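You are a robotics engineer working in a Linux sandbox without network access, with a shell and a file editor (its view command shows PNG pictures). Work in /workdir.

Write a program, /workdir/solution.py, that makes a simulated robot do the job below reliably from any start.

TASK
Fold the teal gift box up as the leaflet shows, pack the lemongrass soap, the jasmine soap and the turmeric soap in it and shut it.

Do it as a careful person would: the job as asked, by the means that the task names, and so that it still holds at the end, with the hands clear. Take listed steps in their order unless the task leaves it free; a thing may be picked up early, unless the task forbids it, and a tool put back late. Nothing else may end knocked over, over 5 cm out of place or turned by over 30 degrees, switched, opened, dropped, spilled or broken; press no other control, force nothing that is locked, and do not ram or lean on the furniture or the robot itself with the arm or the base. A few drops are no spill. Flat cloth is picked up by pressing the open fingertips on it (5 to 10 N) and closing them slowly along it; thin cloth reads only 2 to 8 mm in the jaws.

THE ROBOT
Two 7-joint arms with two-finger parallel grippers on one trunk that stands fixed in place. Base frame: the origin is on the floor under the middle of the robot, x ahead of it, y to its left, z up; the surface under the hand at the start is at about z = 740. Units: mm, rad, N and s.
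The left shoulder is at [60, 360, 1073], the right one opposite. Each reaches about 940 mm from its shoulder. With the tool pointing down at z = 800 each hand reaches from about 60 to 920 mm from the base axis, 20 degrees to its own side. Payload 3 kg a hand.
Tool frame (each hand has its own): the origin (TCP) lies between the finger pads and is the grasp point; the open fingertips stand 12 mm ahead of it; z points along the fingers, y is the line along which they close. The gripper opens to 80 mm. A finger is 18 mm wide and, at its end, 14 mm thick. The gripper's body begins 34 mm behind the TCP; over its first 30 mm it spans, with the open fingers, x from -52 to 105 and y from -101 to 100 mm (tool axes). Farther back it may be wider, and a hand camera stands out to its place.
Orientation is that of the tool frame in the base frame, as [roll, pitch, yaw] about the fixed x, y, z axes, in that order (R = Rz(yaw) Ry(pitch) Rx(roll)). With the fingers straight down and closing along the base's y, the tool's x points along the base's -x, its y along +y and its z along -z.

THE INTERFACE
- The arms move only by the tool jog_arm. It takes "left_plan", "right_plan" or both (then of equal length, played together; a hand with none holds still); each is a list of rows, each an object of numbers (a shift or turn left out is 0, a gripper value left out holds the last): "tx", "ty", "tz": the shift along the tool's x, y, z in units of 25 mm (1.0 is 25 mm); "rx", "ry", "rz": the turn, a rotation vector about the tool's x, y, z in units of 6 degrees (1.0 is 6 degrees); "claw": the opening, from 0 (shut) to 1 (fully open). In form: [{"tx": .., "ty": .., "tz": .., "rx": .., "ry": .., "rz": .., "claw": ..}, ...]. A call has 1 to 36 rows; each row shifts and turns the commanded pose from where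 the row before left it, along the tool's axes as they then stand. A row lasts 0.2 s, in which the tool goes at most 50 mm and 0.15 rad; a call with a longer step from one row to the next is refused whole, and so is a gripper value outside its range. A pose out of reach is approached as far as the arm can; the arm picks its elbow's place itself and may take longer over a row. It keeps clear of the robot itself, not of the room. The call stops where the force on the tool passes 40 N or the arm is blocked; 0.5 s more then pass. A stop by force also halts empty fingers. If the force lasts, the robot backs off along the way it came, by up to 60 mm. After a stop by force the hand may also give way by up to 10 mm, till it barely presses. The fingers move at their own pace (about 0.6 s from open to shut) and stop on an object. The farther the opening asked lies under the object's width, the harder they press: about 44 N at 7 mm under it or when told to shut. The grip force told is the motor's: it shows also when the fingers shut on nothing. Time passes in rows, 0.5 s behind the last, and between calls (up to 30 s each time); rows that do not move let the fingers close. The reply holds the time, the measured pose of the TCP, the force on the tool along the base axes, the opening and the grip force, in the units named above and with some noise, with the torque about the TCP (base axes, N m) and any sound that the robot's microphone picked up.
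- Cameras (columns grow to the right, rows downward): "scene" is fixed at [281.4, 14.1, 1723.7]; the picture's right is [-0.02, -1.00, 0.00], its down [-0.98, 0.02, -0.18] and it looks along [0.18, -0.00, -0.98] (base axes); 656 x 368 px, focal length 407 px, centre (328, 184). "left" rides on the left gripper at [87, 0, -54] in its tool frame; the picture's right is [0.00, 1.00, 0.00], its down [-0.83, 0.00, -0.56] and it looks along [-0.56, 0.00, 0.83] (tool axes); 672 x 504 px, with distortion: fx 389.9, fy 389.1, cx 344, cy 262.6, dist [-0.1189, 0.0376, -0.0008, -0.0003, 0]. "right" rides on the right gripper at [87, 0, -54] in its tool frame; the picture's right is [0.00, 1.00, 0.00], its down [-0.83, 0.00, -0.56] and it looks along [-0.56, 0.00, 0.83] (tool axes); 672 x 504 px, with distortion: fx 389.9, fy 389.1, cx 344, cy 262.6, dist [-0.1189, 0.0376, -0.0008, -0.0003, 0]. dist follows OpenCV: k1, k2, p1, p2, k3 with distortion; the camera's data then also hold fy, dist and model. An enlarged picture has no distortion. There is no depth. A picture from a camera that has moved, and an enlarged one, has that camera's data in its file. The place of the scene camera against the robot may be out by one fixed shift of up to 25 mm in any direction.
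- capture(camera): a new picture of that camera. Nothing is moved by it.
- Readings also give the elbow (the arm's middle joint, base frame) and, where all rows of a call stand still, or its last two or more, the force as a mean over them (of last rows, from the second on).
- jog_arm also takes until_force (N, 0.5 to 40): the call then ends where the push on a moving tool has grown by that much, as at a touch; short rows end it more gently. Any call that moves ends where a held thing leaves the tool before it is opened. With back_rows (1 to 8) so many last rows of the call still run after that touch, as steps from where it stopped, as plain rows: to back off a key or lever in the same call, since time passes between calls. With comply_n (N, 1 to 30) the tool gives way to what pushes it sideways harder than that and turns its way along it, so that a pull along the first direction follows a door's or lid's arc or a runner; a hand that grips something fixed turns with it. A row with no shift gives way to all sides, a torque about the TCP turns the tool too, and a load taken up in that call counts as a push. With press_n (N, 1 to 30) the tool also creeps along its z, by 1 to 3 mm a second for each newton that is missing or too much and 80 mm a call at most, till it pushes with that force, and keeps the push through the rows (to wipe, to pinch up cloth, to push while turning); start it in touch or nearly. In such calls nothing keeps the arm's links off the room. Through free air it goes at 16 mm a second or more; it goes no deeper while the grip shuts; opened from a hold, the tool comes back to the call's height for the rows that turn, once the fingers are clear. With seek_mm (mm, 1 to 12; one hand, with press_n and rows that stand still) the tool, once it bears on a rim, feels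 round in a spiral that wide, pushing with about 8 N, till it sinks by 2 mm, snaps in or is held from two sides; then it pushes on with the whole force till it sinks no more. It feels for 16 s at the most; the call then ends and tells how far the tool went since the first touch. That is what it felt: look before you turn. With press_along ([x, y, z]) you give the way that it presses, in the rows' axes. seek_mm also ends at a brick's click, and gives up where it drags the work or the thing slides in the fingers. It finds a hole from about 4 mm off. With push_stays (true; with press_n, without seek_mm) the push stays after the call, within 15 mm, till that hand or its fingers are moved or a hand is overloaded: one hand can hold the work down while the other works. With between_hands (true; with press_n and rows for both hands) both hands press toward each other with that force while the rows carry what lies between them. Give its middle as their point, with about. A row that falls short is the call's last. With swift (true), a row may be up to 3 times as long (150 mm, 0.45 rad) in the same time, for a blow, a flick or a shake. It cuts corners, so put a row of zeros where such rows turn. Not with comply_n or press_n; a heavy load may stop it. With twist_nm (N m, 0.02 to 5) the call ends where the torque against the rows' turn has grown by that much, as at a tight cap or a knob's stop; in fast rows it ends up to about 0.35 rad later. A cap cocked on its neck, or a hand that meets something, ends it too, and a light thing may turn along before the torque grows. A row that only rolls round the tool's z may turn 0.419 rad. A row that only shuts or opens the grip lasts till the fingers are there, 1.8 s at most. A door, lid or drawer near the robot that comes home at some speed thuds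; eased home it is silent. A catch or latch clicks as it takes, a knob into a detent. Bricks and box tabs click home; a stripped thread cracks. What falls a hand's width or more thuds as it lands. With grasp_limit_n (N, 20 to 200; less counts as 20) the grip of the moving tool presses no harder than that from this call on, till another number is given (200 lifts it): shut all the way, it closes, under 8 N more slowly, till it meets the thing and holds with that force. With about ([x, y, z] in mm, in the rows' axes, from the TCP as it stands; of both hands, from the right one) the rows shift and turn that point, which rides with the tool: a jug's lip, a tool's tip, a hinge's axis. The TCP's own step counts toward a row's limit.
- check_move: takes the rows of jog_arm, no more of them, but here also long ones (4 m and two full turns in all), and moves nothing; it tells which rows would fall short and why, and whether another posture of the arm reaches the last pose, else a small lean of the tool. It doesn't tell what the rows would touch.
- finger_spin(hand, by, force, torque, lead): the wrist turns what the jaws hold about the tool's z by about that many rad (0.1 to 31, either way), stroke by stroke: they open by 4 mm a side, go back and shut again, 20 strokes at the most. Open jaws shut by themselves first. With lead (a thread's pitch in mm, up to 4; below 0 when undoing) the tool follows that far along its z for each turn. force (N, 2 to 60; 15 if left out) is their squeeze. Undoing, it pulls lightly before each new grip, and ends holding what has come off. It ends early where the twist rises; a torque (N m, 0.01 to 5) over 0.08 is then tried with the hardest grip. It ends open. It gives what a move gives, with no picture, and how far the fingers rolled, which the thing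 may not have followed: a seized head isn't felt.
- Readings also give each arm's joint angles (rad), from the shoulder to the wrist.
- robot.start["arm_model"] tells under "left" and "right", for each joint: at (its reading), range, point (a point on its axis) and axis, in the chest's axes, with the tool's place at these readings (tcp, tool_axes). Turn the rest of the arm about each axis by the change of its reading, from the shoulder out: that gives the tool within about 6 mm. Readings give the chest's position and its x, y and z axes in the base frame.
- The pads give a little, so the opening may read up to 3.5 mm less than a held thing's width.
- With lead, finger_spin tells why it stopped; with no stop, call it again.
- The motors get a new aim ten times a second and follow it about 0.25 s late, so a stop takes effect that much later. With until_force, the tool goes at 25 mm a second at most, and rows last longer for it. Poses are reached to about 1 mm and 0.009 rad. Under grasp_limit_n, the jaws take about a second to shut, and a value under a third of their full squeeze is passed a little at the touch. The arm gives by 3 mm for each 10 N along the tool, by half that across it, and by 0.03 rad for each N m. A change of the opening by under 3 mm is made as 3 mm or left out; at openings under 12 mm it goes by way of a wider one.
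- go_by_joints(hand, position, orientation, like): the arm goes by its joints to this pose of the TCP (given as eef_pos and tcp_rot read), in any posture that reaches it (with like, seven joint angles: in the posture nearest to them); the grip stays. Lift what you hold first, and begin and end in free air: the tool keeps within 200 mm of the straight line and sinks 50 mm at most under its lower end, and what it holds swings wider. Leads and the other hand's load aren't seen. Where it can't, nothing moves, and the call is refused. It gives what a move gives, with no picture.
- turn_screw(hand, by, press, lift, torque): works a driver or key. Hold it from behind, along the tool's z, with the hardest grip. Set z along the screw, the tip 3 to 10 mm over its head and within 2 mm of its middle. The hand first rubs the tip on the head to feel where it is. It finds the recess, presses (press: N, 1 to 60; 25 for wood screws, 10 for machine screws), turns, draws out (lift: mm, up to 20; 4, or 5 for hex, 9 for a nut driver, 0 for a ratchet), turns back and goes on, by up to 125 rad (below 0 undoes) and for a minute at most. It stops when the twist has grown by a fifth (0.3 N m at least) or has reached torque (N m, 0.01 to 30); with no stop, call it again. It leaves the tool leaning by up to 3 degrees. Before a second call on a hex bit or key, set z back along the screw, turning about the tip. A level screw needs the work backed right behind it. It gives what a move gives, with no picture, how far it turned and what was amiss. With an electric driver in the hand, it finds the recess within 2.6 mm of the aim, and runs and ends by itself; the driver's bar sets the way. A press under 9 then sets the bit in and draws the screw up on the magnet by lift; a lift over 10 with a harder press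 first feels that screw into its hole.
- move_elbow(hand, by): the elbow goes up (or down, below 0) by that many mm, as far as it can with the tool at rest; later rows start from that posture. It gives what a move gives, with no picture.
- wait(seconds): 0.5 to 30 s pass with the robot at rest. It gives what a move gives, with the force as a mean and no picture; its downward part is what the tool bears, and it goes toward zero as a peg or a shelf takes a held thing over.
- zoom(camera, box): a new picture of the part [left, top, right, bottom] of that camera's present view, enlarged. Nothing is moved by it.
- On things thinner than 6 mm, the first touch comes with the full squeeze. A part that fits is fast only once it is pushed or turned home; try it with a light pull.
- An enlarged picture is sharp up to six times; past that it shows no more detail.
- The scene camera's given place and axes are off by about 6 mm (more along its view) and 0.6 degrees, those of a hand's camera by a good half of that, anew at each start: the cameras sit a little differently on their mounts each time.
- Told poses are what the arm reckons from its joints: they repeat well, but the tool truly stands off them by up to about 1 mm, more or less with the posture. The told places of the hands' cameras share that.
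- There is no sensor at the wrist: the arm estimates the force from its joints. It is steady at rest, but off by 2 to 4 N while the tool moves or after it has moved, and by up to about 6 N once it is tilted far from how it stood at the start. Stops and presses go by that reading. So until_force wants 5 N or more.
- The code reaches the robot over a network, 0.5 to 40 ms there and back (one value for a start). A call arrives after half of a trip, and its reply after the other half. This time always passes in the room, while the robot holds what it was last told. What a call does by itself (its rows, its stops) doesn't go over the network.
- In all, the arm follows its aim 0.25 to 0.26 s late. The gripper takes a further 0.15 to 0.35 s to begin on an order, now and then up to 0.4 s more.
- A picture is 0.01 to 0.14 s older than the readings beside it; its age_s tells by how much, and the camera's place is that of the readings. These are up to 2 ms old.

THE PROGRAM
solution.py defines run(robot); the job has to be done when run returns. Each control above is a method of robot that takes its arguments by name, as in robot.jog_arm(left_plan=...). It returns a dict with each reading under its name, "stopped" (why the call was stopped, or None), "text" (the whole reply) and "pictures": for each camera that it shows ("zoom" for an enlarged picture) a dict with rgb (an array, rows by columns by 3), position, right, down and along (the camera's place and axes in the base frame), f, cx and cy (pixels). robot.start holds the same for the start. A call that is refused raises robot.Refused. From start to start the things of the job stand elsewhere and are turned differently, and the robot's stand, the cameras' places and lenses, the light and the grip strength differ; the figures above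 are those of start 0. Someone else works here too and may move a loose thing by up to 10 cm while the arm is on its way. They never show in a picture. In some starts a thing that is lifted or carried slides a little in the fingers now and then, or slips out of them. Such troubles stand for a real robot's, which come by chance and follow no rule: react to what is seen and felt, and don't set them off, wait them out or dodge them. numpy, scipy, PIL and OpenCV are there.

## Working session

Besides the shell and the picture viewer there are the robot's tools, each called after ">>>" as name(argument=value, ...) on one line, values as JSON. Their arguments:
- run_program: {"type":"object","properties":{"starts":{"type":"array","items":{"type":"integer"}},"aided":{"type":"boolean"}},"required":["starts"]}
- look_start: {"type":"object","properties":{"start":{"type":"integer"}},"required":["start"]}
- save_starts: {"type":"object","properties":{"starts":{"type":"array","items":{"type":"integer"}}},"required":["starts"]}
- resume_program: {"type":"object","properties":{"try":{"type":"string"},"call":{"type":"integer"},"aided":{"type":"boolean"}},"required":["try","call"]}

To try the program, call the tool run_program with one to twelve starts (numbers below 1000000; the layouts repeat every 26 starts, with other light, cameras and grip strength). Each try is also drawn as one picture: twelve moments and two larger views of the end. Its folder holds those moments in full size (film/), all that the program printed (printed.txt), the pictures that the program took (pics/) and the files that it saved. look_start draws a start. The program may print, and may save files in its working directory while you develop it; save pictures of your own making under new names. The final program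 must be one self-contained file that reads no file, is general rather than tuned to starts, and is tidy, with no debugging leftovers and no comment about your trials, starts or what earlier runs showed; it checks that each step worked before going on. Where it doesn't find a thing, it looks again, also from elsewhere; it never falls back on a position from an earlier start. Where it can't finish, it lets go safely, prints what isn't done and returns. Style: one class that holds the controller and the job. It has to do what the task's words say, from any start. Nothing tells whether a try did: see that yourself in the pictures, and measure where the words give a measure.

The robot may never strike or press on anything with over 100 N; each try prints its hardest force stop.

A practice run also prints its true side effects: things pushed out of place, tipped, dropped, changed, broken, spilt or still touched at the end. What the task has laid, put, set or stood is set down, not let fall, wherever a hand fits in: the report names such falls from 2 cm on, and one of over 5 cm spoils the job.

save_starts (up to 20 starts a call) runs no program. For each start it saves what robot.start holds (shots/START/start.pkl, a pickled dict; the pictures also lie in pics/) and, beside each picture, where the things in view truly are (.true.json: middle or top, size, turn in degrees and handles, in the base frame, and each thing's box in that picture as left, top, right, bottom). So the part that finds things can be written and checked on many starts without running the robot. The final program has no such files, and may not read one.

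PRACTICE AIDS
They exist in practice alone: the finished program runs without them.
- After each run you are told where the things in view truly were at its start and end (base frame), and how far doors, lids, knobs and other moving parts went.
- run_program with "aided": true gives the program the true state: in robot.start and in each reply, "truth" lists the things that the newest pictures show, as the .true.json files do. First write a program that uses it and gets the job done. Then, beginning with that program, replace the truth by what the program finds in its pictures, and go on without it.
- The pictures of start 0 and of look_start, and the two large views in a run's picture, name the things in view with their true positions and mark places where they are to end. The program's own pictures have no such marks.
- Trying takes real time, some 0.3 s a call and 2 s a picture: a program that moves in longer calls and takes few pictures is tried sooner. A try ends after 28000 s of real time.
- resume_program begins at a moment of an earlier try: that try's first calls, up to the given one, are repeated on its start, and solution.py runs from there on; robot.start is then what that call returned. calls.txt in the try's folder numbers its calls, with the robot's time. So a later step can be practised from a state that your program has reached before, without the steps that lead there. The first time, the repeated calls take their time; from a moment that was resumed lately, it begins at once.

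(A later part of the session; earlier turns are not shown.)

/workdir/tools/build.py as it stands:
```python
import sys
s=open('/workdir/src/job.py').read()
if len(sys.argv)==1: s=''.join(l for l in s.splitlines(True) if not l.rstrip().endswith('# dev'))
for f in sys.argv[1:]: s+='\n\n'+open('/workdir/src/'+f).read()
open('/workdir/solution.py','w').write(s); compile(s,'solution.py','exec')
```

```bash
cd /workdir && sed -n 700,1060p src/job.py
```

```text
            if self.fit_soap(views, name, middle):
                return True
            score[np.linalg.norm(grid[..., :2] - middle, axis=-1) < 70] = 0
        return False

    def fit_soap(self, views, name, middle):
        """Fit a soap near a point, lying flat or else standing on its edge; tells whether it fits."""
        poses, top = self.panel_poses(self.place, self.angle), np.array([(*middle, SOAP_HEIGHT)])
        clear = [view for view in views if self.cast(poses, self.camera(view)[0], top)[0][0] > 1] or views
        worth = np.array([-1, -1, 0.25, -1, -1, -0.2, 0])    # white may be gloss
        worth[SOAPS[name][0]] = 1
        floor, low = (BOARD, 18) if self.in_tray(middle) else (0, 0)    # the walls hide its sides
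        seeds = [(*placed((*middle, yaw), (u, v)), yaw)
                 for yaw in range(0, 180, 15) for u in range(-24, 25, 12) for v in (-9, 0, 9)]

        def fit(on_edge):
            """Match the two ends that the soap's paper band leaves bare."""
            width, height = (SOAP_HEIGHT, SOAP_WIDTH) if on_edge else (SOAP_WIDTH, SOAP_HEIGHT)
            end = np.array([(u, v) for u in (SOAP_BAND, SOAP_LENGTH - 1) for v in (1 - width, width - 1)] * 2) / 2
            heights = floor + np.repeat((low, height), 4)
            return self.match(clear, worth, lambda place: [np.c_[placed(place, way * end), heights] for way in (1, -1)],
                              seeds, 6)

        on_edge = len(views) == 1 and self.on_edge[name]    # one picture cannot tell
        place, share, total = fit(on_edge)
        if len(views) > 1 and share < 0.72:
            upright = fit(True)
            if upright[1] > max(share + 0.08, 0.42) and upright[2] > 1.08 * total:
                (place, share, _), on_edge = upright, True
        self.share = share  # dev
        if share < 0.35:
            return False
        self.soaps[name], self.on_edge[name] = place, on_edge
        return True

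    def in_tray(self, point):
        return self.locked() and bool((np.abs(within(self.place, point)) < (58, 95)).all())

    def loose(self):
        return [name for name in SOAPS if name not in self.packed]

    def cluttered(self, views):
        """Whether a soap lies where the hands work."""
        kinds, grid = self.chart(views, 18)
        soap = cv2.blur(np.float32(np.isin(kinds, (WHITE, GREEN, ORANGE))), (9, 9)) > 0.75
        u, v = np.abs(within(self.place, grid[soap, :2])).T
        x = grid[soap, 0]
        return bool(((v < 170) & ((u > 70) | (v > 105)) & (x > self.front_edge + 30) & (x < self.room(0, 200) - 20)).any())

    # ------------------------------------------------------------------ moving soaps

    def holds(self, hand):
        return self.reading[hand + "_grip_width"] > 15 and self.reading[hand + "_grasp_force"] > 5

    def from_shoulder(self, point):
        """The way to a point on the table from the shoulder on its side."""
        model = self.arm_model["left" if point[1] > 0 else "right"]
        return point[:2] - np.add(self.reading["chest position"], model["point"][0])[:2]

    def cramped(self, point, margin=0):
        """Whether a point is too near a shoulder for an upright hand."""
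        return np.linalg.norm(self.from_shoulder(point)) < 315 + margin

    def obstacles(self, name):
        """Points on the box's raised edges and round the tops of the soaps other than this one."""
        owners, points = self.edge_points[:2]
        axes, origins = self.panel_poses(self.place, self.angle)
        points = np.einsum("nij,nj->ni", axes[owners], points) + origins[owners]
        square = np.array([ray(angle) / np.abs(ray(angle)).max() for angle in range(0, 360, 9)])
        rim = square * (SOAP_LENGTH, SOAP_WIDTH) / 2
        tops = [np.insert(placed(place, rim), 2, SOAP_HEIGHT, 1) for other, place in self.soaps.items() if other != name]
        return np.vstack([points[points[:, 2] > 2 * BOARD], *tops])

    def choose_grip(self, hand, name, grips):
        """The azimuth and lean at which to take a soap, and which of the grips, each a span and an opening, has room."""
        place, obstacles = self.soaps[name], self.obstacles(name)
        way, lean = unit(self.from_shoulder(place)), 25 * self.cramped(place)
        heading = np.degrees(np.arctan2(way[1], way[0]))

        def merit(choice):
            azimuth, grip = choice
            frame, blocks = (*place[:2], azimuth), HAND + np.outer((1, 0, 0), (0, 0, grip[1] / 2, 0))
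            along, across = within(frame, obstacles[:, :2]).T
            gap = min(np.max([start - along, along - end, np.abs(across) - half, z - obstacles[:, 2]], 0).min(initial=6)
                      for start, end, half, z in blocks)
            leaflet = min(self.room(y, 12) + 0.4 * z - x for *ends, half, z in blocks
                          for x, y in placed(frame, [(end, sign * half) for end in ends for sign in SIDE.values()]))
            return (6 * gap + min(leaflet, 25) - 5 * grips.index(grip) - 0.02 * abs(azimuth - SIDE[hand] * 90)
                    - 5 * lean * ray(azimuth) @ way)

        choices = [(place[2] + turn, grip) for grip in grips
                   for turn in range(90 * (grip[0] == SOAP_LENGTH) - 540, 541, 180)]
        azimuth, grip = max((choice for choice in choices if 0 < SIDE[hand] * (choice[0] - heading) < 230), key=merit)
        return azimuth, -lean * ray(azimuth), *grip

    def grasp(self, name, grips, height):
        """Take a soap with one of these grips, with the fingertips so high over its base; gives the hand."""
        on_edge = self.on_edge[name]
        for _ in range(4):
            before = self.soaps[name]
            hand = "left" if before[1] > 0 else "right"
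            azimuth, lean, span, opening = self.choose_grip(hand, name, END_GRIPS if on_edge else grips)
            self.stand_back(self.station() + 130, {OTHER[hand]: -SIDE[hand] * 260})
            self.rise(hand, 150)
            self.set_elbow(hand)
            self.go(hand, self.to(*self.aim[hand][:3], azimuth, lean, frame=BASE))
            self.approach(hand, self.to(*before[:2], 100, azimuth, lean, claw=80, frame=BASE), height=130)
            if not self.find_soap([self.look(hand)], name, before[:2]):
                self.go(hand, self.to(*before[:2], 170, azimuth, lean, frame=BASE))
                if not self.find_soap([self.look(hand)], name, before[:2]):
                    raise RuntimeError(f"the {name} soap is gone")
            place = self.soaps[name]
            turn = wrap(place[2] - before[2], 180)
            if np.linalg.norm((place - before)[:2]) < 12 and abs(turn) < 12:
                break
        else:
            raise RuntimeError(f"the {name} soap does not lie still")
        height = BOARD * self.in_tray(place[:2]) + (20 if on_edge else height)
        step = self.to(*place[:2], height, azimuth + turn, placed((0, 0, turn), lean), pace=3, claw=opening, frame=BASE)
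        self.go(hand, self.shifted(step, (0, 0, 45 + 12 * on_edge - height), pace=15), STILL)
        self.go(hand, step, until_force=10)
        self.go(hand, {"claw": 0}, STILL, STILL, grasp_limit_n=30)
        if abs(self.reading[hand + "_grip_width"] - span) > 6:
            raise RuntimeError(f"the {name} soap is not in the fingers")
        self.load = hand, {**step, "claw": None}
        return hand

    def carry(self, hand, *steps):
        if self.go(hand, *steps, may_stop=True) or not self.holds(hand):
            raise RuntimeError("a soap has slipped or met something")

    def lower(self, hand, step):
        """Lower a soap to a step's pose, or till it bears on something; gives the height that is left."""
        self.go(hand, self.shifted(step, (0, 0, 5), pace=5), self.shifted(step, (0, 0, -0.7), pace=1), STILL,
                until_force=10, may_stop=True)
        return self.pose(hand)[2] - step["pose"][2]

    def put(self, hand, step, opening):
        """Set the soap that the hand holds down at a step's pose."""
        if self.lower(hand, step) > 8:
            raise RuntimeError("a soap does not go down to its place")
        self.go(hand, {"claw": opening}, STILL, grasp_limit_n=200)
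        self.load = None
        self.rise(hand, 50, pace=6)
        self.rise(hand, 130)

    def put_aside(self, hand, name):
        """Lay the soap that the hand has taken flat on the nearest spot where it is in nobody's way."""
        (x, y, z, azimuth, *lean), sign, on_edge = self.aim[hand], SIDE[hand], self.on_edge[name]
        others = [self.soaps[other][:2] for other in self.loose() if other != name]
        spots = [(u, sign * v) for u in np.arange(self.room(0, 500) - 165, max(self.front_edge + 70, 290), -20)
                 for v in range(340 if on_edge else 280, 501, 20)]
        spots.sort(key=lambda spot: np.hypot(spot[0] - x, spot[1] - y))
        spot = next((spot for spot in spots if all(np.linalg.norm(other - spot) > 120 for other in others)
                     and not self.in_the_way(spot, margin=20)), None)
        if spot is None:
            raise RuntimeError(f"there is no room for the {name} soap")

        def at(x, y, z, pace=25):
            return self.to(x, y, z, azimuth, lean, pace=pace, frame=BASE)

        floor = BOARD * self.in_tray((x, y))
        high = z - floor + (46 if self.creased else 32)
        self.carry(hand, at(x, y, high, 10), at(min(x, spot[0]), y, high), at(*spot, high))
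        step = at(*spot, z - floor)
        if on_edge:     # tilted past its balance, it lies down
            step = self.to(*spot, 23, sign * 90, (0, -sign * 42), frame=BASE)
            self.carry(hand, self.shifted(step, (0, 0, 25)))
        self.put(hand, step, 80)
        self.soaps[name], self.on_edge[name] = np.array([*spot, 0 if on_edge else self.soaps[name][2]]), False

    # ------------------------------------------------------------------ moving the box

    def station(self):
        """The x at which the box is worked on: on the table, within reach, with room for the hands before the leaflet."""
        if not self.lid_up():
            return min(self.room(0, 110) - 275, max(480, self.front_edge + 182))
        return min(self.room(0, 110) - 290, max(440, self.front_edge + 68))

    def next_place(self, place, stride, swing):
        """Where to slide the box next on its way to the station, or None if it is there.

        A box that is far off is first drawn back from the leaflet, then centred, then turned.
        """
        if self.is_shut() or (np.abs(place - (self.station(), 0, 0)) < (9, 20, 4)).all():
            return None
        here = np.array([*placed(place, (MIDDLE, 0)), place[2]])
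        goal = np.array([self.station() + MIDDLE, 0, 0])
        if abs(here[1]) > 60 or abs(here[2]) > 10:
            goal[0] = min(goal[0], self.room(0, 240) - 240)
            if here[0] > goal[0] + 20:
                goal[1:] = here[1:]
            elif abs(here[1]) > 40:
                goal[2] = here[2]
        way = goal - here
        goal = here + way / max(1, np.hypot(*way[:2]) / stride, abs(way[2]) / swing)
        return np.array([*placed(goal, (-MIDDLE, 0)), goal[2]])

    def in_the_way(self, point, margin=0):
        """Whether a soap here would be under the working hands, near the leaflet or a shoulder, or on the box's way."""
        x, y = point
        if abs(y) < 220 + margin or x > self.room(y, 110) - 140 - margin or self.cramped(point, margin):
            return True
        outline = cv2.convexHull(np.float32(np.vstack(self.box_shapes(BASE))[:, :2]))
        place = self.next_place(self.place, 15, 5)
        while place is not None:
            if cv2.pointPolygonTest(outline, within(place, point).tolist(), True) > -55 - margin:
                return True
            place = self.next_place(place, 15, 5)
        return False

    def slide_box(self, goal):
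        """Slide the box to a place under the fingertips of both hands, which go a little farther as they creep."""
        u, apart = (0, 62) if self.creased else (MIDDLE, 85)

        def at(hand, share, z):
            start, end = placed(self.place, (u, 0)), placed(goal, (u, 0))
            frame = (*(start + share * (end - start)), (share - 0.55) * (goal[2] - self.place[2]))
            return self.to(0, SIDE[hand] * apart, z, SIDE[hand] * 90, (5, SIDE[hand] * 8), pace=6, claw=12, frame=frame)

        self.stand_by()
        for hand in SIDE:
            self.set_elbow(hand, SIDE[hand] * max(SIDE[hand] * at(hand, share, 0)["pose"][1] for share in (0, 1)))
        self.move({hand: [{**at(hand, 0, 170), "pace": 35, "claw": 80}] for hand in SIDE})
        self.confirm()
        self.move({hand: [{**at(hand, 0, 50), "pace": 25}] for hand in SIDE})
        for hand in SIDE:
            self.land(hand, at(hand, 0, BOARD + 2.5), 16)
        self.move({hand: [*(at(hand, share, self.aim[hand][2]) for share in np.linspace(0.1, 1.15, 8)), STILL]
                   for hand in SIDE})
        self.move({hand: self.ascent(hand, 90) for hand in SIDE})

    def drag_box(self, goal):
        """Draw the box to a place by its front wall."""
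        hand = "left" if self.place[1] > 20 else "right"

        def at(z, pace=35, frame=None):
            return self.to(-57.5, 0, z, SIDE[hand] * 90, pace=pace, frame=frame)

        self.approach(hand, {**at(90), "claw": 26}, height=170)
        self.confirm()
        self.go(hand, at(55), at(28, 6), {"claw": 17}, {"claw": 0}, STILL, at(28, 10, goal), STILL, {"claw": 26},
                grasp_limit_n=20)
        self.go(hand, at(90, 15, goal), grasp_limit_n=200)

    def arrange(self):
        """Clear the soaps out of the way and bring the box to its station."""
        for _ in range(16):
            for name in self.loose():
                if self.in_the_way(self.soaps[name][:2]) and not self.in_tray(self.soaps[name][:2]):
                    self.put_aside(self.grasp(name, ALL_GRIPS, 6), name)
            goal = self.next_place(self.place, 130, 60)
            if goal is None:
                return
            (self.drag_box if self.locked() else self.slide_box)(goal)
            self.place = goal
            views = self.overview(outs=(200,))
            if not self.measure(views):
                self.survey()
        raise RuntimeError("the box does not follow the hand")

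    def settle(self, states=(), upset=False):
        """See to it that the box is at its station with room round it, and tell in which of these states it is."""
        for _ in range(6):
            try:
                if upset:
                    self.survey(states)
                    self.arrange()
                self.stand_by()
                views = [self.look(hand) for hand in SIDE]
                if self.measure(views, states) and not self.cluttered(views) and not self.strayed():
                    return views
            except self.troubles as trouble:
                print("While arranging things:", trouble)
                self.let_go()
            upset = True
        raise RuntimeError("the box cannot be brought to where it is worked on")

    def strayed(self):
        return not self.is_shut() and (np.abs(self.place - (self.station(), 0, 0)) > (16, 35, 8)).any()

    # ------------------------------------------------------------------ folding

    def hold(self, hand, u, v, opening, force=22):
        """Pin the box down with the fingertips of one hand."""
        azimuth = SIDE[hand] * (135 if self.lid_up() else 90)

        def step(z):
            return self.to(u, v, z, azimuth, 8 * ray(azimuth), claw=opening)

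        self.approach(hand, step(75))
        self.confirm()
        self.land(hand, step(BOARD + 1.1), force)

    def lift_edge(self, hand, name, step, width, angles, sag=0.0):
        """Press a finger's back against the edge of a flat panel and turn the panel up by friction.

        step(out, z) puts the finger's back so far out from the crease.  Gives the table's height and
        how much farther out than expected the edge was felt.
        """
        outward = unit((step(1, 0)["pose"] - step(0, 0)["pose"])[:2])

        def leaning(out, z, pace=6):
            """The hand leans a little, for two fingertips that rub on the table together chatter."""
            return {"pose": step(out, z + 0.7)["pose"] - (0, 0, 0, 0, *(3 * outward)), "pace": pace, "claw": 0}

        self.approach(hand, leaning(width + 6, 10), height=75)
        table = self.land(hand, leaning(width + 6, 0), 0) - 0.7
        if not angles:
            return table, 0
        self.go(hand, leaning(width + 6, table + 0.6), leaning(width - 1.5, table + 0.6, 2),
                leaning(width - 3.5, table - 0.8, 1.5), STILL)
        give = (self.aim[hand] - self.pose(hand))[:3]
        shift, preload = -3.5 - give[:2] @ outward, max(-give[:2] @ outward, self.preload[name])
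        self.preload[name] += 0.8       # should the edge slip off, the finger presses harder next time
        path = []
        for angle in angles:
            (cos, sin), radius, fade = ray(angle), width - sag * angle, 1 - angle / 120
            path.append(leaning(shift + radius * cos + 1.5 * sin - preload * fade,
                                table + radius * sin + 1.5 * (1 - cos) + give[2] * fade - angle / 15))
        self.go(hand, *path, STILL)
        return table, shift

    def fold_side(self, hand):
        """Turn a side up, get a finger behind it and bend it over."""
        sign, name, final, width, grab, shift = SIDE[hand], f"{hand} side", self.bend["side"], 39, 27, 0

        def step(out, z, pace=6):
            return self.to(-22, sign * (96.5 + out + shift + FINGER), z, sign * 180, pace=pace)

        def behind(angle):
            cos, sin = ray(angle)
            if angle <= 90:
                return step(width * cos + 1.5 * sin - 2.5 * cos ** 2,
                            max(table + 1.5, 1.5 * (1 - cos) + width * (sin - 1) + grab))
            return step(grab * cos + 1.5 * sin, 1.5 * (1 - cos) + grab * sin)

        self.hold(OTHER[hand], 28, -sign * 50, 80)
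        table, shift = self.lift_edge(hand, name, step, width, range(4, 41, 4) if self.angle[name] < 10 else ())
        self.go(hand, step(width + 5, max(table + 2, self.pose(hand)[2] - 4)), step(width + 5, table + 1.5), STILL)
        self.go(hand, *map(behind, np.arange(15, final, 6)), behind(final), STILL, STILL)
        self.pause(8)
        self.go(hand, *map(behind, np.arange(final, 90, -12)), step(16, grab + 2, 8), step(24, 60, 15))
        self.angle.update({f"{hand} front ear": -12, f"{hand} back ear": -12})

    def fold_ear(self, hand, end):
        """Pinch an ear and swing it round its crease into the box."""
        sign, way, final = SIDE[hand], 1 if end == "back" else -1, self.bend["ear"]

        def at(angle, z=21, pace=8, claw=None):
            u, v = (58.2, 96.5) + 40 * ray(-angle)
            return self.to(way * u, sign * v, z, sign * (90 + way * (90 - angle)), pace=pace, claw=claw)

        first = max(0, self.angle[f"{hand} {end} ear"])
        self.hold(OTHER[hand], 0, -sign * 64, 50, 18)
        self.approach(hand, at(first, claw=36), height=80)
        self.go(hand, {"claw": 0}, STILL, *map(at, np.arange(first + 7.5, final, 7.5)), at(final), STILL, STILL)
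        self.pause(6)
        self.go(hand, *map(at, np.arange(final - 7.5, 87, -7.5)), at(87), {"claw": 30}, at(87, 60, 12))

    def front_step(self, out, z, pace=6, gap=0):
```

```bash
cd /workdir && sed -n 1060,1400p src/job.py; cat src/t_log.py src/t_opt.py
```

```text
    def front_step(self, out, z, pace=6, gap=0):
        """A step that puts the back of the right hand's farther finger so far out from the front wall's crease."""
        return self.to(-61.5 - out - FINGER - gap / 2, -58, z, -90, pace=pace, claw=gap)

    def front_rim(self):
        """How far out from the crease and how high over it the front wall's free edge is."""
        return ray(np.cumsum([self.angle[name] for name in FRONT])) @ (39, 7, 39.5)

    def lift_front(self):
        """Bend the flat front wall till its edge stands clear of the table."""
        self.hold("left", 100, 28, 80, 26)
        self.lift_edge("right", "front wall", self.front_step, 85.5, [*range(2, 20, 2), *range(20, 57, 3)], sag=1 / 15)
        self.go("right", self.front_step(62, 75))
        self.angle.update(zip(FRONT, (12, 7, 0)))

    def unroll_front(self):
        """Press a front wall that has curled up without locking flat again."""
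        def at(u, z):
            return self.to(u, -28, z, -90, pace=6, claw=0)

        self.hold("left", 125, 50, 80, 26)
        self.approach("right", at(-10, 30))
        self.go("right", at(-95, 30), at(-116, 20), at(-125, BOARD + 1), STILL, until_force=20)
        self.pause(10)
        self.angle.update(zip(FRONT, (12, 22, 6)))

    def fold_front(self):
        """Raise the front wall by its edge, roll it over the ears and push its tabs home."""
        rim, gap = self.front_rim(), 30

        def behind(angle):
            out, z = min(82.5 - angle / 15, np.hypot(*rim) - 4) * ray(angle) + 1.5 * ray(angle - 90)
            return self.front_step(out, max(z - 9.5, 1.5), gap=gap)

        def rolled(wall, curl):
            out, z = 39 * ray(wall) + 7 * ray(wall + 0.58 * curl) + 23.5 * ray(wall + curl) + 1.5 * ray(wall + curl - 90)
            return self.front_step(out, z + 1.5, gap=gap)

        def astride(u, z):
            return self.to(u, -58, z, -90, pace=3 if z > 10 else 2)

        self.hold("left", 100, 28, 80, 26)
        self.approach("right", self.front_step(rim[0] + 10, max(rim[1] - 16, 1.5), gap=gap))
        self.go("right", *map(behind, np.arange(np.degrees(np.arctan2(*rim[::-1])), 66, 4)), behind(68), STILL)
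        self.go("right", *map(rolled, (62, 70, 77, 83, 86, 86, 86), (25, 28, 33, 42, 55, 66, 76)), STILL)
        self.go("right", rolled(86, 90), *map(astride, (-54.5, -51.5, -49.5, -49), (40, 28, 15, 6)), STILL, until_force=25)
        self.push_tabs_home()

    def push_tabs_home(self):
        """Squeeze the inner wall upright with both hands, for its tabs drag on the floor, then press on its top."""
        def at(hand, u, z, pace, claw=None):
            return self.to(u, SIDE[hand] * 58, z, SIDE[hand] * 90, (0, 5 * (hand == "left")), pace=pace, claw=claw)

        self.rise("left", 70)
        self.go("left", at("left", 90, 70, 20, claw=40), at("left", -49.5, 70, 25), STILL, at("left", -49.5, 9, 6))
        self.clicks = 0
        for gap in (24, 18, 13, 0, 0):
            self.move({hand: [at(hand, -63 + max(gap, 10) / 2, 8.5, 2, gap), *[STILL] * 4] for hand in SIDE}, may_stop=True)
        if max(self.reading[hand + "_grip_width"] for hand in SIDE) < 5:
            raise RuntimeError("the front wall has slipped off the finger")
        self.go("left", {"claw": 22}, STILL, at("left", -58, 54, 8), at("left", -52, 54, 8, claw=0), STILL,
                at("left", -52, 46, 2))
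        for left, right in ((38, 6), (35, 3), (32, 0), (31, -4)):
            steps = {"left": [at("left", -52, left, 1), STILL, STILL], "right": [at("right", -58, right, 1), STILL, STILL]}
            if self.move(steps, may_stop=True) or self.clicks >= 2:
                break
        self.go("right", at("right", -58, 7, 3), {"claw": 22 if self.clicks else 70}, STILL, at("right", -58, 90, 8))
        if self.clicks:
            self.go("left", at("left", -52, 31.5, 1), STILL, STILL, may_stop=True)
        self.rise("left", 90, pace=8)
        self.angle.update({f"{side} front ear": 90 for side in SIDE})
        self.angle.update(FRONT_STATES[-1 if self.clicks else -2])

    def fold_back(self):
        """Stand the back wall up by tipping the tray on end, while the table keeps the lid flat."""
        final, start = self.bend["wall"], self.place
        tipped = np.array([min(self.room(0, 110) - 362, max(340, self.front_edge - 38)), 0, 0])

        def at(angle, place, z=22, pace=12):
            u, z = (61.5, BOARD / 2) + 120 * ray(180 - angle) + (z - BOARD / 2) * ray(90 - angle)
            frame = place + min(angle / 60, 1) * (tipped - place)
            return self.to(u, 0, z, 90, (angle, 0), pace=pace, frame=frame)

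        self.stand_back(self.station() + 130, {"right": -260})
        self.set_elbow("left")
        self.approach("left", {**at(0, start, 90), "claw": 26}, height=170)
        self.confirm()
        start = self.place
        self.go("left", at(0, start, 55), at(0, start, pace=6), {"claw": 17}, {"claw": 0}, STILL)
        self.go("left", *(at(angle, start) for angle in np.linspace(4, final, 23)), STILL)
        self.pause(20)
        self.angle["back wall"] = CREASES["wall"][0]
        self.place = np.array([self.station(), 0, 0])
        self.go("left", *(at(angle, self.place) for angle in np.linspace(final, 0, 16)), STILL, {"claw": 26},
                at(0, self.place, 90))

    def lid_up(self):
        return self.angle["back wall"] > 15

    def astride(self, hand, name, point, angle, back=0, pace=8, claw=None):
        """A step that sets the fingers on either side of a point of a panel at this angle, or so far back from there.

        The hand lies in the panel's plane and comes slantwise from its own side.
        """
        poses = self.panel_poses(self.place, {**self.angle, name: angle})
        axes, origin = (part[list(PANELS).index(name)] for part in poses)
        tool = axes @ turned((0, 0, SIDE[hand] * 45)) @ attitude((0, 0, 0, SIDE[hand] * 90, 90, 0))
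        return {"pose": pose_of(hand, axes @ point + origin - back * tool[:, 2], tool), "pace": pace, "claw": claw}

    def twist(self, hand, name, point, final):
        """Pinch a panel of the raised lid at a point and swing it round its crease."""
        def at(angle, back=0, **options):
            return self.astride(hand, name, (*point, BOARD / 2), angle, back, **options)

        first = self.angle[name]
        self.approach(hand, at(first, 45, claw=36), height=210)
        self.go(hand, at(first), {"claw": 0}, STILL)
        self.go(hand, *map(at, np.arange(first + 7, final, 7)), at(final), STILL)
        self.pause(3)
        self.go(hand, *map(at, np.arange(final - 7, final / 2, -7)), {"claw": 30}, STILL, at(final / 2, 50))

    def fold_wing(self, hand):
        """Bend a wing half way, push it over with one finger while the other slides behind the lid, and squeeze it."""
        sign, name = SIDE[hand], f"{hand} wing"

        def at(v, pace, claw=None):
            return self.astride(hand, "lid", (178, sign * v, 7), self.angle["lid"], pace=pace, claw=claw)

        self.hold(OTHER[hand], -5, -sign * 35, 60, 26)
        if self.angle[name] < 60:
            self.twist(hand, name, (181, sign * 105), 100)
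            self.go(hand, at(145, 20, 22))
        else:
            self.approach(hand, at(145, 20, 22), height=210)
        self.go(hand, at(120, 8), at(110, 3), STILL)  # dev
        self.go(hand, at(100, 3), STILL)  # dev
        self.go(hand, at(90, 3), STILL)  # dev
        self.go(hand, at(120, 8) if 0 else STILL, at(79, 3), STILL)
        self.go(hand, {"claw": 3 + 20 * np.tan(np.radians(180 - self.bend["wing"]))}, STILL, STILL)
        self.pause(8)
        self.go(hand, {"claw": 24}, STILL, at(105, 3), at(150, 15))

    def fold_flap(self):
        """Crease the flap only lightly: its spring against the front wall is what keeps the lid shut."""
        self.hold("right", -5, -35, 60, 26)
        self.twist("left", "flap", (229, 15), self.bend["flap"])

    def crease(self, name, fold, *args):
        """Fold a panel, further each time, till it keeps its angle."""
        kind = name.split()[-1]
        wanted, slack, _, most = CREASES[kind]
        for _ in range(5):
            folded = self.attempt(fold, *args)
            if folded:
                self.angle[name] = wanted
            self.settle([{name: angle} for angle in range(0, 126, 3)], upset=not folded)
            if self.angle[name] >= wanted - slack:
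                return
            if folded and self.angle[name] > wanted / 2:
                self.bend[kind] = min(most, self.bend[kind] + (wanted - self.angle[name]) / KEPT)
        raise RuntimeError(f"the {name} does not stay folded")

    def lock_front(self):
        action = None
        for _ in range(10):
            if action == self.fold_front and self.angle["wall top"] + self.angle["inner wall"] > 35:
                action = self.unroll_front
            else:
                action = self.fold_front if self.front_rim()[1] > 12 else self.lift_front
            self.settle(FRONT_STATES, upset=not self.attempt(action))
            if self.locked():
                self.angle.update(FRONT_STATES[-1])
                self.creased = [name for name in self.creased if name not in FRONT]
                return
        raise RuntimeError("the front wall's tabs do not catch")

    def locked(self):
        return self.angle["front wall"] > 80 and self.angle["wall top"] + self.angle["inner wall"] > 160

    # ------------------------------------------------------------------ packing and shutting

    def place_soap(self, name):
        hand = self.grasp(name, END_GRIPS, 13)
        if self.on_edge[name]:
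            self.put_aside(hand, name)
            return
        sign, v = SIDE[hand], SOAPS[name][1]

        def at(v, z, u=SOAP_U):
            return self.to(u, v, z, sign * 90, pace=25)

        here = {"pose": self.aim[hand]}
        if self.in_tray(here["pose"][:2]):
            self.carry(hand, self.shifted(here, (0, 0, 46), pace=8))
        else:
            self.carry(hand, self.shifted(here, (0, 0, 32), pace=10), at(sign * 200, 45, 35), at(sign * 170, 61, 20))
            self.confirm()
        self.carry(hand, at(v, 61))
        self.put(hand, at(v, BOARD + 13), 73)

    def lies_packed(self, views, name):
        spot = SOAP_U, SOAPS[name][1]
        if not self.find_soap(views, name, placed(self.place, spot)) or self.on_edge[name]:
            return False
        u, v = within(self.place, self.soaps[name][:2]) - spot
        return abs(u) < 28 and abs(v) < 7 and abs(wrap(self.soaps[name][2] - self.place[2], 180)) < 10

    def pack(self, name):
        """Lay a soap at its place in the box, and see to it that those before it are still at theirs."""
        due = [*self.packed, name]
        for _ in range(7):
            self.attempt(self.place_soap, self.loose()[0])
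            views = self.settle()
            self.packed = [soap for soap in due if self.lies_packed(views, soap)]
            if self.packed == due:
                return
            self.settle(upset=True)
        raise RuntimeError(f"the {self.loose()[0]} soap does not get into the box")

    def close_lid(self):
        """Swing the lid over with the right hand while the left one stops the box and then tucks the flap in."""
        def tilted(point, roll, out, pace=8, claw=80):
            u, z = point + out * ray(-roll)
            return self.to(u, -22, z, -90, (roll, 0), pace=pace, claw=claw)

        def push(angle):
            """A finger's back pushes the lid; the hand stays shut while the lid leans away, which spares reach."""
            wall, roll = np.interp(angle, (48, 80, 100), (48, 77, 90)), np.interp(angle, (70, 130), (10, 35))
            point = on_lid(wall, angle - wall, np.interp(angle, (60, 100, 140), (97, 90, 85)))
            if angle <= 75:
                point = on_lid(wall, angle - wall, 113) + (1.5 * ray(angle)[0], 0) - 16 * ray(90 - roll)
            gap = 0 if angle <= 75 else 80
            return tilted(point, roll, gap / 2 + FINGER, claw=gap)

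        def rock(lid, pace=3):
            """One fingertip backs the back wall; the other bears on the lid."""
            heel = np.array([63.0, 25.0])
            return tilted(heel, np.degrees(np.arccos((heel - on_lid(90, lid, 0)) @ ray(lid) / 80)) - lid, -40, pace)

        def front(u, v, z, pace=35, claw=None, lean=30):
            return self.to(u, v, z, 180, (-lean, 0), pace=pace, claw=claw)

        def tuck(lid, flap, radius=22, back=0, pace=3):
            u, z = on_lid(90, lid, 113, 0) + radius * ray(90 + lid + flap) + 1.5 * ray(lid + flap)
            return front(u - 7.6 - back, 22, max(z, 51.5) - 4.4, pace)

        def together(**steps):
            """Move both hands, each by as much farther as its arm has given way."""
            self.move({hand: [self.shifted(step, (self.aim[hand] - self.pose(hand))[:3] * (1, 0, 1)), STILL]
                       for hand, step in steps.items()})

        u, z = on_lid(self.angle["back wall"], self.angle["lid"], 113) - (61.5, 0)
        first = min(np.degrees(np.arctan2(z, u)) - 9, 94)
        self.set_elbow("left")
        start = push(first)
        self.approach("right", {**start, "pose": np.r_[start["pose"][:2], max(185, z + 70), start["pose"][3], 0, 0]})
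        self.approach("left", front(-90, 0, 90, claw=70, lean=12))
        self.confirm()
        self.go("left", front(-85, 0, 20, 10), front(-71, 0, 12, 3))
        self.go("right", {**start, "pace": 15}, *map(push, np.arange(72, first, -6)[::-1]), STILL)
        self.go("right", {**push(max(88, first)), "pace": 20}, *[STILL] * 4, *map(push, range(95, 146, 5)))
        self.go("left", front(-100, 0, 20, claw=0), front(-100, 22, 70))
        self.go("right", rock(62, 4), rock(66), STILL)
        self.go("left", tuck(66, 35, back=30, pace=35), tuck(66, 35, pace=10))
        for lid, flap, radius in ((66, 55, 22), (66, 70, 22), (66, 85, 22), (66, 100, 22), (66, 112, 22), (66, 114, 22),
                                  (69, 112, 23), (72, 109, 23), (74, 107, 21), (76, 105, 17), (78, 103, 14)):
            together(left=tuck(lid, flap, radius), right=rock(lid))
        self.go("left", front(-100, 22, 70, 10))
        for lid in (84, 87, 90, 92):
            self.go("right", rock(lid, 1), STILL)
        self.pause(6)
        self.go("right", rock(80, 2), STILL, self.shifted(rock(80), (15, 0, 40), pace=6), self.to(50, -100, 180, -90))
        self.go("left", front(-85, 22, 110, lean=12), self.to(30, 125, 175, 90, claw=80))
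        self.angle.update({"back wall": 88, "lid": 92, "flap": 88})

    def shut(self):
        for _ in range(4):
            closed = self.attempt(self.close_lid)
            self.pause(5)
            self.settle(LID_STATES, upset=not closed)
            if self.is_shut():
                return
        raise RuntimeError("the lid does not stay shut")

    def is_shut(self):
        return self.angle["back wall"] > 80 and self.angle["back wall"] + self.angle["lid"] > 174

    # ------------------------------------------------------------------ the job

    def attempt(self, action, *args):
        """Try an action; if it runs into trouble, let go and tell so."""
        try:
            action(*args)
        except self.troubles as trouble:
            print("Trying again:", trouble)
            self.let_go()
            return False
        return True

    def prepare(self):
        self.calibrate()
        self.settle(upset=True)

    def steps(self):
        """What is to be done: for each step its name, its method and the method's arguments."""
        def creases(fold, pattern, *cases):
            names = [pattern.format(*case) for case in cases]
            return [(f"fold the {name}", self.crease, name, fold, *case) for name, case in zip(names, cases)]

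        hands = [(hand,) for hand in SIDE]
        return [("make room for the work", self.prepare),
                *creases(self.fold_side, "{} side", *hands),
                *creases(self.fold_ear, "{} {} ear", *((hand, end) for hand in SIDE for end in ("back", "front"))),
                ("lock the front wall", self.lock_front),
                *creases(self.fold_back, "back wall", ()),
                *creases(self.fold_wing, "{} wing", *hands),
                *creases(self.fold_flap, "flap", ()),
                *((f"pack the {name} soap", self.pack, name) for name in SOAPS),
                ("shut the lid", self.shut)]

    def run(self):
        steps = self.steps()
        for index, (_, method, *args) in enumerate(steps):
            try:
                method(*args)
            except self.troubles as trouble:
                print(f"Giving up: {trouble}. Not done:", "; ".join(step[0] for step in steps[index:]))
                self.attempt(self.let_go)
                return
        print("The box is folded, packed and shut.")


def run(robot):
    GiftBoxJob(robot).run()
# ---- development logging (not part of the final program)
import pickle, sys, time, os
_SH={'right side':'RS','left side':'LS','right front ear':'RFE','left front ear':'LFE','right back ear':'RBE','left back ear':'LBE','front wall':'FW','wall top':'WT','inner wall':'IW','back wall':'BW','lid':'LID','right wing':'RW','left wing':'LW','flap':'FL'}
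_PIV={'RS':(0,-96.5),'LS':(0,96.5),'FW':(-61.5,0),'BW':(61.5,0)}
_FLAT={'WT':((-100.5,0),'FW'),'IW':((-107.5,0),'FW WT'),'LID':((100.5,0),'BW'),'FL':((213.5,0),'BW LID'),'RW':((157.3,-91.85),'BW LID'),'LW':((157.3,91.85),'BW LID'),
      'RFE':((-58.3,-116.8),'RS'),'LFE':((-58.3,116.8),'LS'),'RBE':((58.2,-116.8),'RS'),'LBE':((58.2,116.8),'LS')}
def _f(x,n=1): return '['+' '.join(f'{a:.{n}f}' for a in x)+']'
class _Log:
    def __init__(s,robot,n0=0):
        s.r=robot; s.start=robot.start; s.Refused=robot.Refused; s.n=n0; s.ang={}; s.soap={}; s.tp=None; s.box=None; s.job=None; s.f=open('log.txt','w'); s.note(robot.start); s.last={}; s.clock=0
    def w(s,t): s.f.write(t+'\n'); s.f.flush()
    def note(s,r):
        A=[];B=[]; T=r.get('truth') or []
        for t in T:
            n=t['name']
            if n=='teal gift box': s.box=t; A.append((0,0)); B.append(t['centre'][:2])
            elif 'now' in t: s.ang[_SH[n[14:].replace('lid wing','wing').replace('lid flap','flap')]]=t['now']
            elif 'soap' in n: s.soap[n.split()[0]]=t
        for t in T:
            if 'now' in t:
                k=_SH[t['name'][14:].replace('lid wing','wing').replace('lid flap','flap')]
                if k in _PIV: A.append(_PIV[k]); B.append(t['pivot'][:2])
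                elif all(abs(s.ang.get(x,90))<2 for x in _FLAT[k][1].split()): A.append(_FLAT[k][0]); B.append(t['pivot'][:2])
        if len(A)>=3:
            A=np.array(A,float);B=np.array(B,float); a=A-A.mean(0); b=B-B.mean(0)
            y=np.degrees(np.arctan2((a[:,0]*b[:,1]-a[:,1]*b[:,0]).sum(),(a*b).sum())); s.tp=np.r_[B.mean(0)-placed((0,0,y),A.mean(0)),y]
        elif s.box: s.tp=np.r_[s.box['centre'][:2],s.box['yaw']+90]
    def where(s):
        f=sys._getframe(2); o=[]
        while f and len(o)<2:
            if f.f_code.co_name not in('move','go','<listcomp>','pause','look','call','wrapped','attempt'): o.append(f'{f.f_code.co_name}:{f.f_lineno}')
            f=f.f_back
        return '<'.join(o)
    def err(s):
        j=s.job
        return '' if s.tp is None else 'err'+_f([*within(s.tp,j.place[:2]),wrap(j.place[2]-s.tp[2])])
    def __getattr__(s,name):
        def call(**kw):
            try: r=getattr(s.r,name)(**kw)
            except s.Refused as e: s.w(f'REFUSED {name} {s.where()} {e}'); s.n+=0; raise
            s.n+=1; s.note(r); j=s.job; s.clock=r.get('clock',s.clock)
            if name!='capture':
                keep=j.reading; j.reading=r; o=f"{s.n} {r['clock']:.0f}s {s.where()} "
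                for h in SIDE:
                    if h+'_plan' in kw or name!='jog_arm':
                        p=j.pose(h); o+=f"{h[0].upper()}{_f([*within(j.place,p[:2]),p[2]])}a{p[3]:.0f} F{_f(r[h+'_wrist_force'],0)} w{r[h+'_grip_width']:.0f}/{r[h+'_grasp_force']:.0f} s{j.arm_shape(h,r[h+'_joint angles'])[2]:.0f}y{abs(r[h+'_elbow'][1]):.0f} "
                j.reading=keep
                ch={k:v for k,v in s.ang.items() if abs(v-s.last.get(k,0))>1.4}; s.last.update(ch)
                o+=s.err()+(f" t{s.box['tilt']}" if s.box and s.box['tilt'] else '')+' '+' '.join(f'{k}{v:.0f}' for k,v in ch.items())
                ex=[l for l in r['text'].split('\n') if l and not l.startswith(('left','right','clock','chest','stops so'))]
                s.w(o+(' !! '+str(ex)[:260] if ex else '')+(' STOP '+r['stopped'][:110] if r['stopped'] else ''))
            return r
        return call
def _patch(name,after):
    orig=getattr(GiftBoxJob,name)
    def wrapped(self,*a,**k):
        r=orig(self,*a,**k); after(self,self.robot,r,*a,**k); return r
    setattr(GiftBoxJob,name,wrapped)
def _look(j,L,v,hand):
    v['n']=L.n; os.makedirs('views',exist_ok=True)
    pickle.dump(({k:x for k,x in v.items() if k not in('kind','teal','rgb')},j.pose(hand),j.reading[hand+'_grip_width'],L.tp,dict(L.ang),dict(L.soap),j.place,dict(j.angle),list(j.creased),j.mount,j.split),open(f'views/{L.n}.pkl','wb'))
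_patch('look',_look)
_patch('fit_box',lambda j,L,r,views,**k:L.w(f"   fit {[v['n'] for v in views]} {r} {[(int(a),int(b)) for a,b in j.agreement]} {_f(j.place)} {L.err()} sp{_f(j.split)} "+' '.join(f"{_SH[n]}{j.angle[n]:.0f}/{L.ang.get(_SH[n],0):.0f}" for n in j.creased if abs(j.angle[n]-L.ang.get(_SH[n],-99))>2.5 or n==j.creased[-1])))
_patch('read_creases',lambda j,L,r,views,S:L.w("   read "+' '.join(f"{_SH[n]} {j.angle[n]:.0f}/{L.ang.get(_SH[n])}" for n in S[0])))
_patch('find_table',lambda j,L,r,views:L.w(f"   table edge {j.front_edge} room {j.room(0,110)} {j.room(0,240)} {j.room(0,620)}"))
def _soap(j,L,r,views,n,near=None):
    t=L.soap.get(n); p=j.soaps[n] if r else None
    L.w(f"   soap {n} {[v['n'] for v in views]} {r} "+('EDGE ' if r and j.on_edge[n] else '')+(f"{_f(p)}" if r else '')+(f" err{_f([*(p[:2]-t['centre'][:2]),wrap(p[2]-t['yaw']+90,180)])} z{t['centre'][2]-740:.0f}" if r and t else ''))
_patch('find_soap',_soap)
_patch('cluttered',lambda j,L,r,views:r and L.w('   CLUTTERED'))
_patch('let_go',lambda j,L,r:L.w('   LET GO'))
RESUME=None; LAST=99
def run(robot):
    first=0
    if RESUME:
        st=pickle.load(open(f'/workdir/runs/{RESUME[0]}/state{RESUME[1]}.pkl','rb')); robot.start.setdefault('arm_model',st['job']['arm_model']); first=RESUME[-1]
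    L=_Log(robot,st['n'] if RESUME else 0); j=GiftBoxJob(L); L.job=j
    if RESUME: j.__dict__.update({k:v for k,v in st['job'].items() if k not in('bend','locked','preload')}); L.ang={**st['ang'],**L.ang}; j.on_edge=j.on_edge or dict.fromkeys(j.soaps,False)
    steps=j.steps()[:LAST+1]; out=[]
    def wrap_step(i,label,method):
        def go(*a):
            pickle.dump({'n':L.n,'ang':L.ang,'job':{k:v for k,v in j.__dict__.items() if k not in('robot','troubles','reading','steps','hinge','corners','faces','edge_points')}},open(f'state{i}.pkl','wb'))
            L.w(f'=== {i} {label} (call {L.n})'); method(*a)
        return go
    j.steps=lambda:[(s[0],wrap_step(i,s[0],s[1]),*s[2:]) for i,s in enumerate(steps)][first:]
    j.run(); L.w('=== end'); print(L.n,'calls',' '.join(f'{k}{v:.0f}' for k,v in L.ang.items()))
```

```bash
cd /workdir && ./py tools/build.py t_log.py t_exp2.py && tail -3 solution.py && cat tools/tr.sh && cat /tmp/v1.py
```

```text
RESUME=('085_start127',8); LAST=11
#!/bin/bash
# show troubles with context
f=runs/$1/log.txt
grep -n -B${2:-3} -A${3:-1} "passed its limit\|out of reach\|REFUSED\|LET GO" $f | grep -v "let_go" | sed -e 's/!! \[.\(stopped in row [0-9]* ([a-z]* hand)\): the force on the tool/!! \1/' | cut -c1-${4:-235}
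import off,sys,numpy as np,cv2
run=sys.argv[1]; ns=list(map(int,sys.argv[2:]))
j=off.make(int(run.split('start')[1]))
import pickle
rows=[]
for n in ns:
    rec=pickle.load(open(f'/workdir/runs/{run}/views/{n}.pkl','rb'))[3:]
    j.mount=rec[6]; j.place=rec[3]; j.angle=rec[4]
    v=off.load(j,run,[n])[0]
    rows.append(np.vstack([off.draw(j,v),off.kindimg(v['kind'])]))
cv2.imwrite('/tmp/v.png',np.hstack(rows))
```

>>> resume_program(try="085_start127", call=239, aided=true)

```text
start 127: the program ran to its end; ended at 946 s after 164 calls; force stops 0; side effects: none; picture: runs/089_start127/film.png
truly, at the start (base frame, mm): teal gift box middle [389.0, -9.0, 741.0], turned -99.0 degrees; lemongrass soap middle [386.0, 365.0, 752.0], turned -115.0 degrees; teal gift box inside top [391.0, -9.0, 743.0], turned -99.0 degrees; jasmine soap middle [497.0, 265.0, 752.0], turned 127.0 degrees; turmeric soap middle [468.0, -222.0, 752.0], turned -11.0 degrees; leaflet middle [737.0, -106.0, 873.0], turned -100.0 degrees; teal gift box right lid wing middle [531.0, -138.0, 741.0], turned to 0.0 degrees (shut 90.0, open 0.0); teal gift box lid flap middle [616.0, -44.0, 741.0], turned to 0.0 degrees (shut 90.0, open 0.0); teal gift box lid middle [545.0, -33.0, 741.0], turned to -0.0 degrees (shut 90.0, open 0.0); teal gift box right back ear middle [451.0, -136.0, 741.0], turned to 0.0 degrees (shut 90.0, open 0.0); teal gift box back wall middle [470.0, -21.0, 741.0], turned to -0.0 degrees (shut 90.0, open 0.0); teal gift box right side middle [372.0, -124.0, 741.0], turned to 0.0 degrees (shut 90.0, open 0.0); teal gift box left back ear middle [487.0, 93.0, 741.0], turned to 0.0 degrees (shut 90.0, open 0.0); teal gift box left side middle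 [407.0, 106.0, 741.0], turned to 0.0 degrees (shut 90.0, open 0.0); teal gift box left lid wing middle [564.0, 72.0, 741.0], turned to 0.0 degrees (shut 90.0, open 0.0); teal gift box left front ear middle [326.0, 118.0, 741.0], turned to 0.0 degrees (shut 90.0, open 0.0)
truly, at the end (base frame, mm): teal gift box middle [354.0, -5.0, 742.0], turned -96.0 degrees; lemongrass soap middle [386.0, 365.0, 752.0], turned -115.0 degrees; teal gift box inside top [356.0, -5.0, 743.0], turned -96.0 degrees; jasmine soap middle [497.0, 265.0, 752.0], turned 127.0 degrees; turmeric soap middle [468.0, -222.0, 752.0], turned -11.0 degrees; teal gift box right lid wing middle [477.0, -125.0, 808.0], turned to 0.2 degrees (shut 90.0, open 0.0); teal gift box left lid wing middle [490.0, 81.0, 817.0], turned to 59.2 degrees (shut 90.0, open 0.0); teal gift box right side middle [344.0, -101.0, 761.0], turned to 89.5 degrees (shut 90.0, open 0.0); teal gift box left side middle [365.0, 91.0, 761.0], turned to 89.2 degrees (shut 90.0, open 0.0); teal gift box right back ear middle [406.0, -85.0, 761.0], turned to 85.5 degrees (shut 90.0, open 0.0); teal gift box left back ear middle [422.0, 63.0, 761.0], turned to 85.3 degrees (shut 90.0, open 0.0); teal gift box lid middle [486.0, -19.0, 806.0], turned to -0.6 degrees (shut 90.0, open 0.0); teal gift box lid flap middle [539.0, -24.0, 854.0], turned to 0.0 degrees (shut 90.0, open 0.0); teal gift box wall top middle [296.0, 1.0, 781.0], turned to 84.0 degrees (shut 90.0, open 0.0); teal gift box back wall middle [430.0, -13.0, 755.0], turned to 42.6 degrees (shut 90.0, open 0.0); teal gift box inner wall middle [300.0, 1.0, 762.0], turned to 94.9 degrees (shut 90.0, open 0.0)
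truly, parts that move: teal gift box right lid wing turns from 90 (shut) to 0 (open) degrees: 0 at the start, 0 to 0.3 on the way, 0.2 at the end; teal gift box lid flap turns from 90 (shut) to 0 (open) degrees: 0 at the start, 0 to 0 on the way, 0 at the end; teal gift box lid turns from 90 (shut) to 0 (open) degrees: -0 at the start, -2.1 to 2.3 on the way, -0.6 at the end; teal gift box right back ear turns from 90 (shut) to 0 (open) degrees: 0 at the start, 0 to 89.5 on the way, 85.5 at the end; teal gift box back wall turns from 90 (shut) to 0 (open) degrees: -0 at the start, -0 to 89.7 on the way, 42.6 at the end; teal gift box right side turns from 90 (shut) to 0 (open) degrees: 0 at the start, 0 to 89.6 on the way, 89.5 at the end; teal gift box left back ear turns from 90 (shut) to 0 (open) degrees: 0 at the start, 0 to 89.5 on the way, 85.3 at the end; teal gift box left side turns from 90 (shut) to 0 (open) degrees: 0 at the start, 0 to 89.3 on the way, 89.2 at the end
Giving up: the left wing does not stay folded. Not done: fold the left wing; fold the right wing; fold the flap
403 calls RW0 FL0 LID-1 RBE86 BW43 RS90 LBE85 LS89 LW59 LFE90 FW89 WT84 IW95 RFE90
```

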